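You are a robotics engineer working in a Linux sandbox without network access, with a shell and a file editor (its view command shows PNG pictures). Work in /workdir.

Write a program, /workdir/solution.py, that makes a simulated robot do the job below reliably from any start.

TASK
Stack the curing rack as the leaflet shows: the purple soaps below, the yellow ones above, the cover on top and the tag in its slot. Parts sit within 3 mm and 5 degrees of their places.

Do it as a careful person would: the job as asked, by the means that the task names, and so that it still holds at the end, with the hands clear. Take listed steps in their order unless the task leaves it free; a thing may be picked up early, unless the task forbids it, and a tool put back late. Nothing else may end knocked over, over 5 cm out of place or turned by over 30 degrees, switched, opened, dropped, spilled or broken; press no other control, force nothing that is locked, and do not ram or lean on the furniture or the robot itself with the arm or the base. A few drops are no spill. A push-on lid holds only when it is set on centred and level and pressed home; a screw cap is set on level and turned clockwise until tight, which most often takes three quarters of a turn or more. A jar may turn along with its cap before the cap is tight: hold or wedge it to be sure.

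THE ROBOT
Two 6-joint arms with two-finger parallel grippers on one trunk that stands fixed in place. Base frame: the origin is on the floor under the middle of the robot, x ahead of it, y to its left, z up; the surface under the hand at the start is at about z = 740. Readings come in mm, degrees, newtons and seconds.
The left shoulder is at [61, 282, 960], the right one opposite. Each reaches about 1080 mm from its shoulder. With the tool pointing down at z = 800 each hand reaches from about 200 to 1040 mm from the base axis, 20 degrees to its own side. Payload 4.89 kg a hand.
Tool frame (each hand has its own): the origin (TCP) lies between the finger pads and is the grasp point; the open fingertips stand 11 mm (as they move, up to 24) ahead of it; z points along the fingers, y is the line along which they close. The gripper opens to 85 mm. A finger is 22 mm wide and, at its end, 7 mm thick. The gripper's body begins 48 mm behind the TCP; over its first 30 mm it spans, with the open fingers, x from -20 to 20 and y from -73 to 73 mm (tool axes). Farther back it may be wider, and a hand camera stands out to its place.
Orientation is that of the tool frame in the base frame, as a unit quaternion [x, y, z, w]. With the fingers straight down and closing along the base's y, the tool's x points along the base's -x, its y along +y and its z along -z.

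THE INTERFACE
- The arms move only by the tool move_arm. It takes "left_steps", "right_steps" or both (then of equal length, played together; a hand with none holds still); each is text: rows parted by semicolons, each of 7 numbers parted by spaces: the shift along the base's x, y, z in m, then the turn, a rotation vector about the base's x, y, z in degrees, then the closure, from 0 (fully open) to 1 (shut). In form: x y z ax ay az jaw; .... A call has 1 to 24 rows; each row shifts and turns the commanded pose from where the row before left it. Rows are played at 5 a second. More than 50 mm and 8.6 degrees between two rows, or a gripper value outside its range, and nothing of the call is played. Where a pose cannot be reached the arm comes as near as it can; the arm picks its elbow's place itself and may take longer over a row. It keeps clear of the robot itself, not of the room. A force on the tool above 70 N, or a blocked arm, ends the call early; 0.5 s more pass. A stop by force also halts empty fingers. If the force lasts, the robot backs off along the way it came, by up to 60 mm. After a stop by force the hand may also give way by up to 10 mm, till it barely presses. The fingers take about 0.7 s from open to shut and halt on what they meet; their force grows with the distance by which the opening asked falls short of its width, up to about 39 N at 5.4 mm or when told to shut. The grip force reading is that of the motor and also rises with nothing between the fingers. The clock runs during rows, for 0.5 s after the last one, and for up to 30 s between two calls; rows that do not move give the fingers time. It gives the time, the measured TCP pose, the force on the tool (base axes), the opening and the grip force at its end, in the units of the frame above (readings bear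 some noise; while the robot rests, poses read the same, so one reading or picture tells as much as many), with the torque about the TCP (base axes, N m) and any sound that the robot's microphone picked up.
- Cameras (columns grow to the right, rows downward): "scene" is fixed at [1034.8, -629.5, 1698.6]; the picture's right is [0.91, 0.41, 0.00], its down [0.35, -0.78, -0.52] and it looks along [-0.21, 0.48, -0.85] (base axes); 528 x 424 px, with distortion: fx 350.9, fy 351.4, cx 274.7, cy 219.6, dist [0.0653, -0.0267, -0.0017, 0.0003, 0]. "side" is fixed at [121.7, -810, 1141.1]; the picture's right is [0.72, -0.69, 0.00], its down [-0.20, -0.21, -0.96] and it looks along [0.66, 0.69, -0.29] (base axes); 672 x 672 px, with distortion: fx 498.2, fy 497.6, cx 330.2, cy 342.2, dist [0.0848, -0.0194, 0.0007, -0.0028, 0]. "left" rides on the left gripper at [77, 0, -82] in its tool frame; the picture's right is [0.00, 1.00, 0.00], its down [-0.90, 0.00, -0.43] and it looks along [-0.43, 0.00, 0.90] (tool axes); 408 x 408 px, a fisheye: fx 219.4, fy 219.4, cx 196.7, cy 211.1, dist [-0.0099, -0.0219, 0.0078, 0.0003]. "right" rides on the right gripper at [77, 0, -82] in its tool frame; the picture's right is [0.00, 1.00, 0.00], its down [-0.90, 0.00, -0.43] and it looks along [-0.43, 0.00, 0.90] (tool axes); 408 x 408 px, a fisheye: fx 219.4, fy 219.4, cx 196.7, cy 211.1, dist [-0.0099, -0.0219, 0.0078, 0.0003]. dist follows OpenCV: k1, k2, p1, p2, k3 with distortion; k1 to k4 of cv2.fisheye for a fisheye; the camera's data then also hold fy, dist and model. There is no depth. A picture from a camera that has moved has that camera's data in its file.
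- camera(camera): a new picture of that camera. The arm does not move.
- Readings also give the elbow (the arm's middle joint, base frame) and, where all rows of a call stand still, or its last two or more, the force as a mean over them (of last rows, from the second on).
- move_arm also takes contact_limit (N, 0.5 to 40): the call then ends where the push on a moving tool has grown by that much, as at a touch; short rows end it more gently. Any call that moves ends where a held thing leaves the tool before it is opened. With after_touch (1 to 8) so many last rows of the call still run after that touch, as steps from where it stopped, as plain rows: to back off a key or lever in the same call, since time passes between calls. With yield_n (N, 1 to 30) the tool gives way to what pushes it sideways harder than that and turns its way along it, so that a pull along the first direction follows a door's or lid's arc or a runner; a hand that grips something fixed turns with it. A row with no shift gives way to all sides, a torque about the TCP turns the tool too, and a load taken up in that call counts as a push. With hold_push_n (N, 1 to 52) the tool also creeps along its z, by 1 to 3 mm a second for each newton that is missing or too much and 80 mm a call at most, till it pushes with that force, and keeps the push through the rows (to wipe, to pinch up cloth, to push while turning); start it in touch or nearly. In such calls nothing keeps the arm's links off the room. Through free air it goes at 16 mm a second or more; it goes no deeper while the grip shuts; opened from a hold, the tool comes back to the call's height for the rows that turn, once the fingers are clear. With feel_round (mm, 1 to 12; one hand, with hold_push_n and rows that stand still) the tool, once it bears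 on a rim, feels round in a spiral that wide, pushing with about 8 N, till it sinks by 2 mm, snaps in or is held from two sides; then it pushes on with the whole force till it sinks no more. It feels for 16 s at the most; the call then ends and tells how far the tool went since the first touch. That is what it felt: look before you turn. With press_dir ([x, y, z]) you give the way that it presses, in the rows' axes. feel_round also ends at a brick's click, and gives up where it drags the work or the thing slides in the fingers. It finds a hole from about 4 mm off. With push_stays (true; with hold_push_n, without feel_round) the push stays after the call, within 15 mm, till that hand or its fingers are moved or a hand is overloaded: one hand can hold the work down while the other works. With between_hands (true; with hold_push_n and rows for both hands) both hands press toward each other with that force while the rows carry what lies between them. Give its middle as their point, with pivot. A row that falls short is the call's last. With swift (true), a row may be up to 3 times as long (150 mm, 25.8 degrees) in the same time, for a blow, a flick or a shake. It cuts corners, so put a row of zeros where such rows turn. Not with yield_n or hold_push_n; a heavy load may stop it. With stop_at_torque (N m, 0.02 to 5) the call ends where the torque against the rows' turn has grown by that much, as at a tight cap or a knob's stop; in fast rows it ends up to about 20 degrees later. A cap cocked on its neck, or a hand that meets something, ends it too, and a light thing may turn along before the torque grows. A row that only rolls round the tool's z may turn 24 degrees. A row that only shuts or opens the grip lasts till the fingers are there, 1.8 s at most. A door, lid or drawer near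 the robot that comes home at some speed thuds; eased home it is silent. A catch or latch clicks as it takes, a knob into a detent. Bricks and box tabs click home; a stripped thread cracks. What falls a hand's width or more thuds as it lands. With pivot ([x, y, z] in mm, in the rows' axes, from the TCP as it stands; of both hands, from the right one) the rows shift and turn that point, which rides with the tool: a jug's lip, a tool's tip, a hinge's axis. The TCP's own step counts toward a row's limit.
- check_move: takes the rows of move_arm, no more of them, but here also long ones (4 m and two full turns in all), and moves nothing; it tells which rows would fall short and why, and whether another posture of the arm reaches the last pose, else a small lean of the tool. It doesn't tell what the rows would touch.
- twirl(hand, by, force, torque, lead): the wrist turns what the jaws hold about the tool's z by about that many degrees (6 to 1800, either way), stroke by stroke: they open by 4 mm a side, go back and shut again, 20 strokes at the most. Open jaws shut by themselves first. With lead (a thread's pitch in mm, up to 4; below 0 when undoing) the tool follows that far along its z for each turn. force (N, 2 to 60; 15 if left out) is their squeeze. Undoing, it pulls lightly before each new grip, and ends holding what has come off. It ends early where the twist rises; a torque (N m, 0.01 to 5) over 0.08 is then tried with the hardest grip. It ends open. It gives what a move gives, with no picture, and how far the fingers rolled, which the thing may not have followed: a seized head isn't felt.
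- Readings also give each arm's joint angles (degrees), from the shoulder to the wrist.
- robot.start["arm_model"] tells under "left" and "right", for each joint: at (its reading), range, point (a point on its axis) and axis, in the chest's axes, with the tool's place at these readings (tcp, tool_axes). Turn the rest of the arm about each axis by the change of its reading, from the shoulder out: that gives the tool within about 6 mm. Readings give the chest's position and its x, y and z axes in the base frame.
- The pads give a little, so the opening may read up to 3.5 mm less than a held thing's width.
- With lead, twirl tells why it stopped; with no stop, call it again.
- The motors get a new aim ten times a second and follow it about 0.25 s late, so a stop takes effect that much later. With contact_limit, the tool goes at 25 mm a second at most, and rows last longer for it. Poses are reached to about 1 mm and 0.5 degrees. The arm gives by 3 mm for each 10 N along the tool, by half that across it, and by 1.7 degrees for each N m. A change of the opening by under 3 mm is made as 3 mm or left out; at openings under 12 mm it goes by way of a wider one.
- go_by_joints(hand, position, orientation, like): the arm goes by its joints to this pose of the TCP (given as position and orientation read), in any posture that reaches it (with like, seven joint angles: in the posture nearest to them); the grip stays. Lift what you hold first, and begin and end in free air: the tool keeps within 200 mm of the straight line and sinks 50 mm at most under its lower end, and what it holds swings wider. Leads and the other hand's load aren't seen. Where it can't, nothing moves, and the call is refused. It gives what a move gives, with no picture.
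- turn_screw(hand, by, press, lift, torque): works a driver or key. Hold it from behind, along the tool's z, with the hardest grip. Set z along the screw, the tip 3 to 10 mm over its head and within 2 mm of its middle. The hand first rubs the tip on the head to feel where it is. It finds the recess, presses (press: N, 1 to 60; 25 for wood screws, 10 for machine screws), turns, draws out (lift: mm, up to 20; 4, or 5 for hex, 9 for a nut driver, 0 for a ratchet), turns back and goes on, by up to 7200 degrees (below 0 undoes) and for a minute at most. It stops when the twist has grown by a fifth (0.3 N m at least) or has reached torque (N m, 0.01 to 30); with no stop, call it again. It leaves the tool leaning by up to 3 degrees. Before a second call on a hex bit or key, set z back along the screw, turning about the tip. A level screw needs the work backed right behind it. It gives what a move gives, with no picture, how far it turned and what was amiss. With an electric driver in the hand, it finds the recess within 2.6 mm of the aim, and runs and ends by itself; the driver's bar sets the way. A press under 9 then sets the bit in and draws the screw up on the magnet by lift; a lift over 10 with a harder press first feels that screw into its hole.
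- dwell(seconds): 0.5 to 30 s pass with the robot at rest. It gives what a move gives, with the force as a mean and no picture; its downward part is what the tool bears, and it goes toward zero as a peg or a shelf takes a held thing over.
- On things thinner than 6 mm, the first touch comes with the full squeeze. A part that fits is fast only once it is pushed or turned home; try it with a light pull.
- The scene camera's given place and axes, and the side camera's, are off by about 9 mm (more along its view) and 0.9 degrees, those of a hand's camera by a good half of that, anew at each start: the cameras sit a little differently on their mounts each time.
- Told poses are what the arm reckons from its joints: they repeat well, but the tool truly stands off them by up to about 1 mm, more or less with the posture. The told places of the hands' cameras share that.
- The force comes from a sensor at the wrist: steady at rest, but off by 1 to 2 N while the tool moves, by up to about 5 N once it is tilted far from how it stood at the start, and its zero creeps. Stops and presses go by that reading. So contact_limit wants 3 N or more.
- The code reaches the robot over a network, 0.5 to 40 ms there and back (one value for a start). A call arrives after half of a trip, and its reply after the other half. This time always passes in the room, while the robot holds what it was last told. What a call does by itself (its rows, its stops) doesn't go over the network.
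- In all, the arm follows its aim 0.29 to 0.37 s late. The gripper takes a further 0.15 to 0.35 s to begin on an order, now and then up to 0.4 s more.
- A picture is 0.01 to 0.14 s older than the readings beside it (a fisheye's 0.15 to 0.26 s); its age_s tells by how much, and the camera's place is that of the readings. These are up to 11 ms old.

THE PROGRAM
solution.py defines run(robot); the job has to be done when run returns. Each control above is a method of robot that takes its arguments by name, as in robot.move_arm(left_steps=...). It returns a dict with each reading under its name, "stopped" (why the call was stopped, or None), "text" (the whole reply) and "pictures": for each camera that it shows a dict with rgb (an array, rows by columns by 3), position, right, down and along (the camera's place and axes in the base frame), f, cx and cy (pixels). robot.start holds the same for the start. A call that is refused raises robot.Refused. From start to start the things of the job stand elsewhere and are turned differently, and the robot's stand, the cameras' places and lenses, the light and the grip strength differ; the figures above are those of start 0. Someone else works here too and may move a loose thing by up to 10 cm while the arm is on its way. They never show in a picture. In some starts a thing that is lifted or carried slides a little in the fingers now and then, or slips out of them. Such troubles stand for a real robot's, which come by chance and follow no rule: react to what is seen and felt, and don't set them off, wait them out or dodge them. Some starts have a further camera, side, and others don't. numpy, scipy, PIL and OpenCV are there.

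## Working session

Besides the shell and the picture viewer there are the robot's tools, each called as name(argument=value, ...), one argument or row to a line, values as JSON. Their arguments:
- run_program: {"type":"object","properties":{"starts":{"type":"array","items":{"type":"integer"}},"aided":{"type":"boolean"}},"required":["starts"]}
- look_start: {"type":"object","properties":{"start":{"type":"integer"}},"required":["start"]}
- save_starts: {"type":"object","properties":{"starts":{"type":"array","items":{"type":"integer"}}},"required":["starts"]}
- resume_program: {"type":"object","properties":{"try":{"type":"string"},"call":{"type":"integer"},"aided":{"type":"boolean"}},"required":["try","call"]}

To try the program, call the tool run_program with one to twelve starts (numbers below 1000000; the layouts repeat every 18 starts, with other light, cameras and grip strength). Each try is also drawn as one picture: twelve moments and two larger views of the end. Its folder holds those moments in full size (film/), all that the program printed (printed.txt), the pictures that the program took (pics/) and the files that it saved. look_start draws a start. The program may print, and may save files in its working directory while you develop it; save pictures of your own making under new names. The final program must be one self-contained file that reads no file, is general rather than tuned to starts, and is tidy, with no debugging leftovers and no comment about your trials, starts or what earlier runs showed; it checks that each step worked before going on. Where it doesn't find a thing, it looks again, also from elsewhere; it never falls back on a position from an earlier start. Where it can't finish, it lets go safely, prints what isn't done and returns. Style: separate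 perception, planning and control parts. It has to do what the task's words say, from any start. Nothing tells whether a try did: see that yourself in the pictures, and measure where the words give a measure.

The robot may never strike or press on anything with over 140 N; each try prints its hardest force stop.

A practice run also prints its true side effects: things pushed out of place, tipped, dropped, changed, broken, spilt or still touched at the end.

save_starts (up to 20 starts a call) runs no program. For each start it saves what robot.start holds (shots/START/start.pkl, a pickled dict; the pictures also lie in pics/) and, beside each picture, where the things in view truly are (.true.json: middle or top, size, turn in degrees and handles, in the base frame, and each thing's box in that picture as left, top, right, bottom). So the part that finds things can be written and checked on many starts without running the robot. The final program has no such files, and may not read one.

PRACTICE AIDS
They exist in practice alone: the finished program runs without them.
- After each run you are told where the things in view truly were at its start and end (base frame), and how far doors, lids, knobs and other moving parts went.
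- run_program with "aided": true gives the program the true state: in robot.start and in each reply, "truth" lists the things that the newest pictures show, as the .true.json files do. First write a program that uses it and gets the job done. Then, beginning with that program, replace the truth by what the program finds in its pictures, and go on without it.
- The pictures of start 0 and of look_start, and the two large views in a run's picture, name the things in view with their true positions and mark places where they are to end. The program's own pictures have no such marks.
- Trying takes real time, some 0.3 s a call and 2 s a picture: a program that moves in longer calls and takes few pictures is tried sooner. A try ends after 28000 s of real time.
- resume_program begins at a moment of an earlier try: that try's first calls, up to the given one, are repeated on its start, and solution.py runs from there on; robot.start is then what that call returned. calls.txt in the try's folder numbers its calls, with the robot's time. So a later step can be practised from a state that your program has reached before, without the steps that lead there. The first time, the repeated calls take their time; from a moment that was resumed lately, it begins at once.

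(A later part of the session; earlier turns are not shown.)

View /workdir/tmp/a.png

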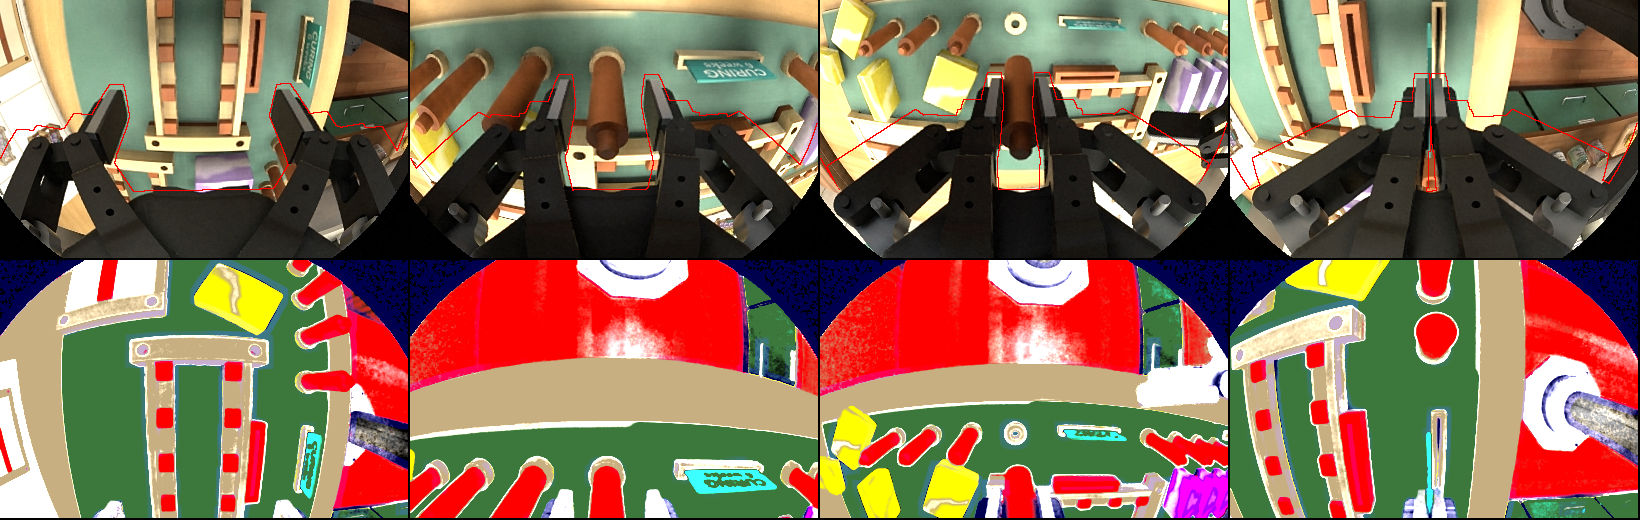

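```bash
cd /workdir && ls -la . src dev tmp runs && cat src/00_head.py src/10_geometry.py src/20_models.py
```

```text
.:
total 48
drwxr-xr-x  9 agent agent 4096 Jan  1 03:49 .
drwxr-xr-x 22 root  root  4096 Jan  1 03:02 ..
drwxr-xr-x  2 agent agent 4096 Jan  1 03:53 dev
drwxr-xr-x  2 agent agent 4096 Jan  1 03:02 pics
drwxr-xr-x  7 agent agent 4096 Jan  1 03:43 runs
drwxr-xr-x 20 agent agent 4096 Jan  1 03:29 shots
-rw-r--r--  1 agent agent 4871 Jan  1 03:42 solution.py
drwxr-xr-x  2 agent agent 4096 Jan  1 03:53 src
drwxr-xr-x  3 agent agent 4096 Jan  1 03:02 start0
drwxr-xr-x  2 agent agent 4096 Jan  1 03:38 tmp

dev:
total 48
drwxr-xr-x 2 agent agent 4096 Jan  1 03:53 .
drwxr-xr-x 9 agent agent 4096 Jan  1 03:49 ..
-rw-r--r-- 1 agent agent 4906 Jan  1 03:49 dims.py
-rw-r--r-- 1 agent agent 2587 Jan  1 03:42 e1.py
-rw-r--r-- 1 agent agent 2623 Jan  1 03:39 geo0.py
-rw-r--r-- 1 agent agent  592 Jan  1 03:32 mont.py
-rw-r--r-- 1 agent agent 1208 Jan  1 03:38 t1.py
-rw-r--r-- 1 agent agent  663 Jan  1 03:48 t2.py
-rw-r--r-- 1 agent agent 1146 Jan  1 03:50 t3.py
-rw-r--r-- 1 agent agent 1534 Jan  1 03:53 t4.py
-rw-r--r-- 1 agent agent 2284 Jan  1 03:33 xlib.py

runs:
total 28
drwxr-xr-x 7 agent agent 4096 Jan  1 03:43 .
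drwxr-xr-x 9 agent agent 4096 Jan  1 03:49 ..
drwxr-xr-x 3 agent agent 4096 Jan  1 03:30 002_start14
drwxr-xr-x 4 agent agent 4096 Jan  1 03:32 003_start14
drwxr-xr-x 4 agent agent 4096 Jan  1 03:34 004_start14
drwxr-xr-x 4 agent agent 4096 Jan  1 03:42 005_start14
drwxr-xr-x 4 agent agent 4096 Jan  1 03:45 006_start14

src:
total 48
drwxr-xr-x 2 agent agent  4096 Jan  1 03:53 .
drwxr-xr-x 9 agent agent  4096 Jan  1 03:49 ..
-rw-r--r-- 1 agent agent   544 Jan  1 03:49 00_head.py
-rw-r--r-- 1 agent agent  6154 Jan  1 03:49 10_geometry.py
-rw-r--r-- 1 agent agent 11438 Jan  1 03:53 20_models.py
-rw-r--r-- 1 agent agent 13451 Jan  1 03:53 30_perception.py

tmp:
total 8220
drwxr-xr-x 2 agent agent    4096 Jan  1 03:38 .
drwxr-xr-x 9 agent agent    4096 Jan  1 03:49 ..
-rw-r--r-- 1 agent agent  935479 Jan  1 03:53 a.png
-rw-r--r-- 1 agent agent 1124286 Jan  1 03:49 b.png
-rw-r--r-- 1 agent agent 3170941 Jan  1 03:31 m0.png
-rw-r--r-- 1 agent agent 3165956 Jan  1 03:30 m1.png
-rw-r--r-- 1 agent agent     176 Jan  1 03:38 m14r.npy
"""Stacks the soap curing rack: tag, purple soaps, posts, tray, yellow soaps, posts, cover.

The file has five parts: geometry, models, perception, planning and control.
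Lengths are in mm and angles in degrees; poses are 4 x 4 matrices in the robot's base frame.
"""
import itertools
from collections import namedtuple

import cv2
import numpy as np
from scipy.optimize import least_squares
from scipy.spatial.transform import Rotation

HANDS = ("left", "right")
X, Y, Z = np.eye(3)


class Trouble(Exception):
    """A step did not work."""


# ======================================================================================
# Geometry
# ======================================================================================

def turn(vector):
    """The rotation matrix of a rotation vector in degrees."""
    return cv2.Rodrigues(np.radians(np.asarray(vector, float)))[0]


def turn_of(rotation):
    """The rotation vector, in degrees, of a rotation matrix."""
    return Rotation.from_matrix(rotation).as_rotvec(degrees=True)


def frame(position=(0, 0, 0), rotation=np.eye(3)):
    pose = np.eye(4)
    pose[:3, :3], pose[:3, 3] = rotation, position
    return pose


def inverse(pose):
    return frame(-pose[:3, :3].T @ pose[:3, 3], pose[:3, :3].T)


def apply(pose, points):
    return np.asarray(points, float) @ pose[:3, :3].T + pose[:3, 3]


def moved(pose, shift=(0, 0, 0), spin=(0, 0, 0)):
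    """The pose shifted, and turned about its own origin, along the base's axes."""
    return frame(pose[:3, 3] + shift, turn(spin) @ pose[:3, :3])


def difference(pose, goal):
    """The shift and the turn that take a pose to a goal."""
    return goal[:3, 3] - pose[:3, 3], turn_of(goal[:3, :3] @ pose[:3, :3].T)


def between(start, end, share):
    shift, spin = difference(start, end)
    return moved(start, share * shift, share * spin)


def norm(vector):
    return np.linalg.norm(vector, axis=-1)


def unit(vector):
    vector = np.asarray(vector, float)
    return vector / np.maximum(norm(vector), 1e-12)[..., None]


def heading(vector):
    return np.degrees(np.arctan2(vector[1], vector[0]))


def tool_axes(closing, pointing):
    """The orientation of a tool that closes along one direction and points along another."""
    return np.column_stack([np.cross(closing, pointing), closing, pointing])


class Boxes:
    """Oriented boxes: their middles (n, 3), axes (n, 3, 3) and half sizes (n, 3)."""

    def __init__(self, middle, axes, half):
        self.middle, self.axes, self.half = middle, axes, half

    @classmethod
    def spanning(cls, spans):
        """Axis-aligned boxes from rows of x0, x1, y0, y1, z0, z1."""
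        spans = np.array(spans, float).reshape(-1, 3, 2)
        return cls(spans.mean(2), np.tile(np.eye(3), (len(spans), 1, 1)), np.ptp(spans, axis=2) / 2)

    @classmethod
    def bar(cls, start, end, across, half_across, half_other):
        """One box from a point to another; `across` is square to that line."""
        start, end = np.asarray(start, float), np.asarray(end, float)
        axes = tool_axes(np.asarray(across, float), unit(end - start))
        return cls((start + end)[None] / 2, axes[None],
                   np.array([[half_other, half_across, norm(end - start) / 2]]))

    @classmethod
    def join(cls, many):
        many = list(many) or [cls.spanning([])]
        return cls(*(np.concatenate([getattr(b, key) for b in many]) for key in ("middle", "axes", "half")))

    def __getitem__(self, which):
        return Boxes(self.middle[which], self.axes[which], self.half[which])

    def at(self, pose):
        return Boxes(apply(pose, self.middle), pose[:3, :3] @ self.axes, self.half)

    def grown(self, by):
        return Boxes(self.middle, self.axes, self.half + by)

    def corners(self):
        signs = np.array(list(itertools.product((-1, 1), repeat=3)))
        local = signs * self.half[:, None]
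        return (self.middle[:, None] + np.einsum("nij,nkj->nki", self.axes, local)).reshape(-1, 3)

    def gap(self, other, enough=40.0):
        """The least separation from other boxes, up to `enough`; below zero where they overlap."""
        reach, other_reach = (np.einsum("nij,nj->ni", np.abs(b.axes), b.half) for b in (self, other))
        apart = np.abs(self.middle[:, None] - other.middle) - reach[:, None] - other_reach
        i, j = np.nonzero(apart.max(2) < enough)
        if not len(i):
            return enough
        a, b = self.axes[i].transpose(0, 2, 1), other.axes[j].transpose(0, 2, 1)
        crossed = np.cross(a[:, :, None], b[:, None]).reshape(-1, 9, 3)
        ways = np.concatenate([a, b, unit(crossed) * (norm(crossed) > 1e-3)[..., None]], 1)
        spans = sum((np.abs(ways @ axes.transpose(0, 2, 1)) * half[:, None]).sum(2)
                    for axes, half in ((a, self.half[i]), (b, other.half[j])))
        gaps = np.abs(ways @ (other.middle[j] - self.middle[i])[..., None])[..., 0] - spans
        return min(enough, np.where(spans > 0, gaps, -np.inf).max(1).min())

    def cast(self, origin, rays, round_):
        """Distance, box and normal of the first hit of each ray; `round_` boxes are rods along z."""
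        depth, which, normal = np.full(len(rays), np.inf), np.full(len(rays), -1), np.zeros((len(rays), 3))
        offset = self.middle - origin
        along = rays @ offset.T
        radius = norm(self.half)
        r, b = np.nonzero(((offset ** 2).sum(1) - along ** 2 < radius ** 2) & (along > -radius))
        if not len(r):
            return depth, which, normal
        start = -np.einsum("nji,nj->ni", self.axes, offset)[b]
        way = np.einsum("nji,nj->ni", self.axes[b], rays[r])
        way[np.abs(way) < 1e-9] = 1e-9
        centre, extent = -start / way, self.half[b] / np.abs(way)
        rod = round_[b]
        flat = (way[rod, :2] ** 2).sum(1)
        nearest = -(start[rod, :2] * way[rod, :2]).sum(1) / flat
        inside = self.half[b][rod, 0] ** 2 - ((start[rod, :2] + nearest[:, None] * way[rod, :2]) ** 2).sum(1)
        centre[rod, :2] = nearest[:, None]
        extent[rod, :2] = np.where(inside > 0, np.sqrt(np.abs(inside) / flat), -1.0)[:, None]
        enter, face = (centre - extent).max(1), (centre - extent).argmax(1)
        hits = np.nonzero((enter < (centre + extent).min(1)) & (enter > 0))[0]
        hits = hits[np.argsort(-enter[hits])]
        local = -np.eye(3)[face[hits]] * np.sign(way[hits])
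        side = rod[hits] & (face[hits] < 2)
        local[side] = unit((start[hits] + enter[hits, None] * way[hits])[side] * (1, 1, 0))
        depth[r[hits]], which[r[hits]] = enter[hits], b[hits]
        normal[r[hits]] = np.einsum("nij,nj->ni", self.axes[b[hits]], local)
        return depth, which, normal


# ======================================================================================
# Models: the parts of the kit, the gripper and the arm
# ======================================================================================

GREEN, WOOD, RED, TEAL, PURPLE, YELLOW, CLOTH, DARK = range(8)

BENCH_HEIGHT = 740.0
MAT_THICKNESS = 9.0
MAT_HALF = (170.0, 420.0)
HOLES = [(x, y) for x in (54.0, -54.0) for y in (118.0, -118.0)]
BAYS = (-72.3, -24.1, 24.1, 72.3)
DECK_THICKNESS, BAY_DEPTH = 24.0, 12.0
SLOT_X, SLOT_FLOOR, SLOT_DEPTH = -60.2, 16.0, 14.0
POST_BODY, PIN_LENGTH = 72.0, 10.0
HALF_TURNS = [frame(rotation=turn(180 * axis)) for axis in (X, Y, Z)]


def span(x, y, z):
    """The span of a box; a single number stands for that much to either side."""
    return [edge for side in (x, y, z) for edge in (sorted(side) if np.ndim(side) else (-side, side))]


class Shape:
    """How a kind of part is made, which poses of it look alike, and how it can rest."""

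    def __init__(self, name, pieces, hull, alike=(), stances=(np.eye(3),)):
        self.name = name
        self.boxes = Boxes.spanning([piece[1] for piece in pieces])
        self.colours = np.array([piece[0] for piece in pieces])
        self.round = np.array([len(piece) > 2 for piece in pieces])
        self.hull = Boxes.spanning(hull)
        self.alike = [np.eye(4), *alike]
        self.stances = [frame(-apply(frame(rotation=r), self.hull.corners())[:, 2].min() * Z, r)
                        for r in stances]
        self.size = np.ptp(self.hull.corners(), axis=0)
        self.edges = self._edges()

    def _edges(self):
        """Points on the edges, each with the edge's direction: an array (n, 2, 3)."""
        found = []
        step = 2.0 if self.size.max() < 100 else 4.0
        for middle, half, is_rod in zip(self.boxes.middle, self.boxes.half, self.round):
            if is_rod:
                for angle in np.radians(np.arange(0, 360, 15)):
                    out = np.array([np.cos(angle), np.sin(angle), 0.0])
                    found += [(middle + half[0] * out + end * half[2] * Z, np.cross(Z, out))
                              for end in ((1, -1) if half[2] > 1 else (1,))]
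                continue
            for axis, first, second in itertools.product(range(3), (-1, 1), (-1, 1)):
                count = int((2 * half[axis] - 2) / step)
                for along in (np.arange(count) - (count - 1) / 2) * step / half[axis]:
                    found.append((middle + half * np.roll((along, first, second), axis), np.eye(3)[axis]))
        return np.array(found)

    def outline(self, eye):
        """The edges, and the sides of the rods, as seen from a point in the part's own frame."""
        found = [self.edges]
        for middle, half in zip(self.boxes.middle[self.round], self.boxes.half[self.round]):
            towards = (eye - middle) * (1, 1, 0)
            if half[2] > 1 and norm(towards) > half[0]:
                heights = np.arange(1.5 - half[2], half[2] - 1, 2.0)[:, None] * Z
                for side in (-1, 1):
                    out = turn(side * np.degrees(np.arccos(half[0] / norm(towards))) * Z) @ unit(towards)
                    points = middle + half[0] * out + heights
                    found.append(np.stack([points, np.tile(Z, (len(points), 1))], 1))
        return np.concatenate(found)


def end_bars(foot):
    top = foot + DECK_THICKNESS
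    bars = [(WOOD, span(67, (106 * s, 130 * s), (foot, top))) for s in (-1, 1)]
    return bars + [(DARK, span((x - 5.5, x + 5.5), (y - 5.5, y + 5.5), (top - 0.1, top + 0.02)), "rod")
                   for x, y in HOLES]


def deck(foot):
    """The pieces and the hull of a frame with four bays, its underside at that height."""
    pieces, hull = end_bars(foot), []
    for s in (-1, 1):
        pieces += [(WOOD, span((43.5 * s, 51.5 * s), 106, (foot, foot + 21))),
                   (WOOD, span((26 * s, 43.5 * s), 106, (foot, foot + BAY_DEPTH)))]
        pieces += [(RED, span((26 * s, 43.5 * s), (y - 9.5, y + 9.5), (foot + BAY_DEPTH, foot + 20)))
                   for y in 48.2 * np.arange(-2, 3)]
        hull += [span(67, (106 * s, 130 * s), (0, foot + DECK_THICKNESS)),
                 span((26 * s, 51.5 * s), 106, (foot, foot + 21))]
    return pieces, hull


def base_shape():
    pieces, hull = deck(10)
    pieces += [(RED, span(67, (106 * s, 130 * s), (0, 10))) for s in (-1, 1)]
    pieces += [(RED, span(x, 44.8, (10, 30))) for x in ((-68.8, SLOT_X - 2.5), (SLOT_X + 2.5, -51.5))]
    pieces += [(RED, span((SLOT_X - 2.5, SLOT_X + 2.5), (38.2 * s, 44.8 * s), (10, 30))) for s in (-1, 1)]
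    pieces += [(DARK, span((SLOT_X - 2.5, SLOT_X + 2.5), 38.2, (10, SLOT_FLOOR)))]
    return Shape("base", pieces, hull + [span((-69, -51), 45, (10, 30))])


def cover_shape():
    handle = span(9, 39.5, (26, 49.5))
    pieces = end_bars(0) + [(WOOD, span((54 * s, 67 * s), 106, (10, 24))) for s in (-1, 1)]
    pieces += [(CLOTH, span(54, 106, (22.5, 23.5))), (RED, span(9.5, 106.5, (23.5, 26))), (RED, handle)]
    return Shape("cover", pieces, [span(67, 130, (0, 26)), handle], HALF_TURNS[2:])


def soap_shape(name, colour):
    return Shape(name, [(colour, span(39.8, 12.8, 28.8))], [span(40, 13, 29)], HALF_TURNS,
                 [np.eye(3), turn(90 * X), turn(90 * Y)])


def post_shape():
    end = POST_BODY / 2
    body = span(10, 10, end)
    pins = [span(5, 5, (end * s, (end + PIN_LENGTH) * s)) for s in (-1, 1)]
    seen = [body] + [span(5, 5, (end * s, (end + PIN_LENGTH - 0.8) * s)) for s in (-1, 1)]
    return Shape("post", [(RED, piece, "rod") for piece in seen], [body] + pins, HALF_TURNS[:1],
                 [np.eye(3), turn(90 * Y)])


def plain_shape(name, colour, box, *more):
    return Shape(name, [(colour, box)], [box], *more)


BASE = base_shape()
TRAY = Shape("tray", *deck(0), HALF_TURNS[2:])
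COVER = cover_shape()
POST = post_shape()
PURPLE_SOAP, YELLOW_SOAP = soap_shape("purple soap", PURPLE), soap_shape("yellow soap", YELLOW)
TAG = plain_shape("tag", TEAL, span(1, 37.5, 20), HALF_TURNS[2:], [np.eye(3), turn(90 * Y)])
MAT = plain_shape("mat", GREEN, span(*MAT_HALF, (-MAT_THICKNESS, 0)))
TAG_HOLDER = plain_shape("tag holder", WOOD, span(6, 42, (-20, -10)))
POST_HOLDER = Shape("post holder", [(WOOD, span(13, 13, (-46, -36)), "rod")], [span(13, 13, (-46, -36))])
DECKS, SOAPS = (BASE, TRAY, COVER), (PURPLE_SOAP, YELLOW_SOAP)
KIT = {BASE: 1, TRAY: 1, COVER: 1, PURPLE_SOAP: 4, YELLOW_SOAP: 4, POST: 8, TAG: 1}


class Part:
    """One thing on the bench, where it is believed to be."""

    def __init__(self, shape, pose):
        self.shape, self.pose = shape, pose

    @property
    def position(self):
        return self.pose[:3, 3]

    def hull(self):
        return self.shape.hull.at(self.pose)


FULL_OPENING = 85.3


def fingertip(opening):
    """How far the fingertips stand ahead of the TCP; they swing forward as they close."""
    return np.sqrt(57.5 ** 2 - (opening / 2 - 5.65) ** 2) - 33.0


def fingers(opening):
    """The fingers and their links, in the tool frame; the two pads come first."""
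    half, tip = opening / 2, fingertip(opening)
    pads = [span(11, (half * s, (half + 7.5) * s), (tip - 38, tip)) for s in (-1, 1)]
    joints = [span(13.5, ((half + 1) * s, (half + out) * s), (tip - back, tip - front))
              for s in (-1, 1) for out, front, back in ((15, 30, 50), (31, 42, 58))]
    links = []
    for s in (-1, 1):
        knuckle, elbow = (0, (half + 7.5) * s, tip - 44.5), (0, (half + 25.5) * s, tip - 51)
        crank = (0, (62.3 - (42.65 - half) ** 2 / 330) * s, -80 + (42.65 - half) * 0.5)
        links += [Boxes.bar((0, 13.2 * s, -77.5), knuckle, X, 19.5, 6.5), Boxes.bar(crank, elbow, X, 19.5, 8),
                  Boxes.bar((0, 30 * s, -83.5), crank, X, 14, 10)]
    return Boxes.join([Boxes.spanning(pads + joints), *links])


PALM = Boxes.spanning([span(20, 42, (-85, -63)), span(38, 42, (-150, -78))])
CAMERA_ON_TOOL = frame((77, 0, -82), turn(-25.4 * Y) @ turn(90 * Z))
HAND_CAMERA = Boxes.join([Boxes.spanning([span(24, 24, (-28, 4))]).at(CAMERA_ON_TOOL),
                          Boxes.spanning([span((38, 90), 14, (-135, -100))])])
POINTING_DOWN = np.diag([-1.0, 1.0, -1.0])
Posture = namedtuple("Posture", "wrist angles bend links")


class Kinematics:
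    """One arm, elbow up. Its wrist angles are pitch, lean and roll against the arm's own plane."""

    LEAST_BEND, MOST_BEND = 22.0, 150.0
    LOWEST_ANGLES, HIGHEST_ANGLES = (-55.0, -62.0, -165.0), (95.0, 62.0, 165.0)

    def __init__(self, model, chest):
        points, axes = apply(chest, model["point"]), np.array(model["axis"]) @ chest[:3, :3].T
        tcp, pointing = apply(chest, model["tcp"]), chest[:3, :3] @ np.array(model["tool_axes"])[:, 2]
        across = axes[1]
        self.shoulder = points[0]
        self.upper_arm = norm(np.cross(points[3] - points[1], across))
        self.forearm = norm(np.cross(points[4] - points[3], across))
        self.tool_length = (tcp - points[5]) @ pointing
        wrist = tcp - self.tool_length * pointing
        self.offset = (wrist - self.shoulder) @ across
        self.wrist_length = norm(np.cross(wrist - points[4], across))

    def _plane(self, wrist):
        """The turn of the arm's plane about the vertical, for a place of the wrist."""
        out = wrist - self.shoulder
        return turn((heading(out) - np.degrees(np.arcsin(np.clip(self.offset / norm(out[:2]), -1, 1)))) * Z)

    def posture(self, tool):
        """The arm's posture for a pose of the tool, or None where it has no easy one."""
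        wrist = tool[:3, 3] - self.tool_length * tool[:3, 2]
        plane = self._plane(wrist)
        own = plane.T @ tool[:3, :3] @ POINTING_DOWN
        angles = np.degrees([-np.arctan2(own[0, 2], own[2, 2]), -np.arcsin(np.clip(own[1, 2], -1, 1)),
                             np.arctan2(own[1, 0], own[1, 1])])
        if (angles < self.LOWEST_ANGLES).any() or (angles > self.HIGHEST_ANGLES).any():
            return None
        across = plane[:, 1]
        outward = unit(np.cross(tool[:3, 2], across))
        knuckle = wrist - self.wrist_length * outward
        end = knuckle - self.offset * across
        reach = norm(end - self.shoulder)
        cosine = (reach ** 2 - self.upper_arm ** 2 - self.forearm ** 2) / (2 * self.upper_arm * self.forearm)
        bend = np.degrees(np.arccos(np.clip(cosine, -1, 1)))
        if not self.LEAST_BEND <= bend <= self.MOST_BEND:
            return None
        rise = np.degrees(np.arcsin(self.forearm * np.sin(np.radians(bend)) / reach))
        elbow = self.shoulder + self.upper_arm * turn(-rise * across) @ unit(end - self.shoulder)
        inward = np.sign(self.offset) * across
        links = [(tool[:3, 3] - 150 * tool[:3, 2], wrist - 62 * tool[:3, 2], outward, 44, 44),
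                 (knuckle - 62 * outward, wrist, across, 44, 44),
                 (end - 55 * inward, knuckle, outward, 46, 46),
                 (elbow, end, across, 55, 50),
                 (self.shoulder + 138 * inward, elbow + 138 * inward, across, 70, 60)]
        return Posture(wrist, angles, bend, links)

    def tool(self, wrist, angles, height):
        """The pose of the tool with the wrist over a place and the TCP at a height."""
        pitch, lean, roll = angles
        axes = self._plane(wrist) @ turn(-pitch * Y) @ turn(lean * X) @ turn(roll * Z) @ POINTING_DOWN
        return frame((*(wrist + self.tool_length * axes[:, 2])[:2], height), axes)
```

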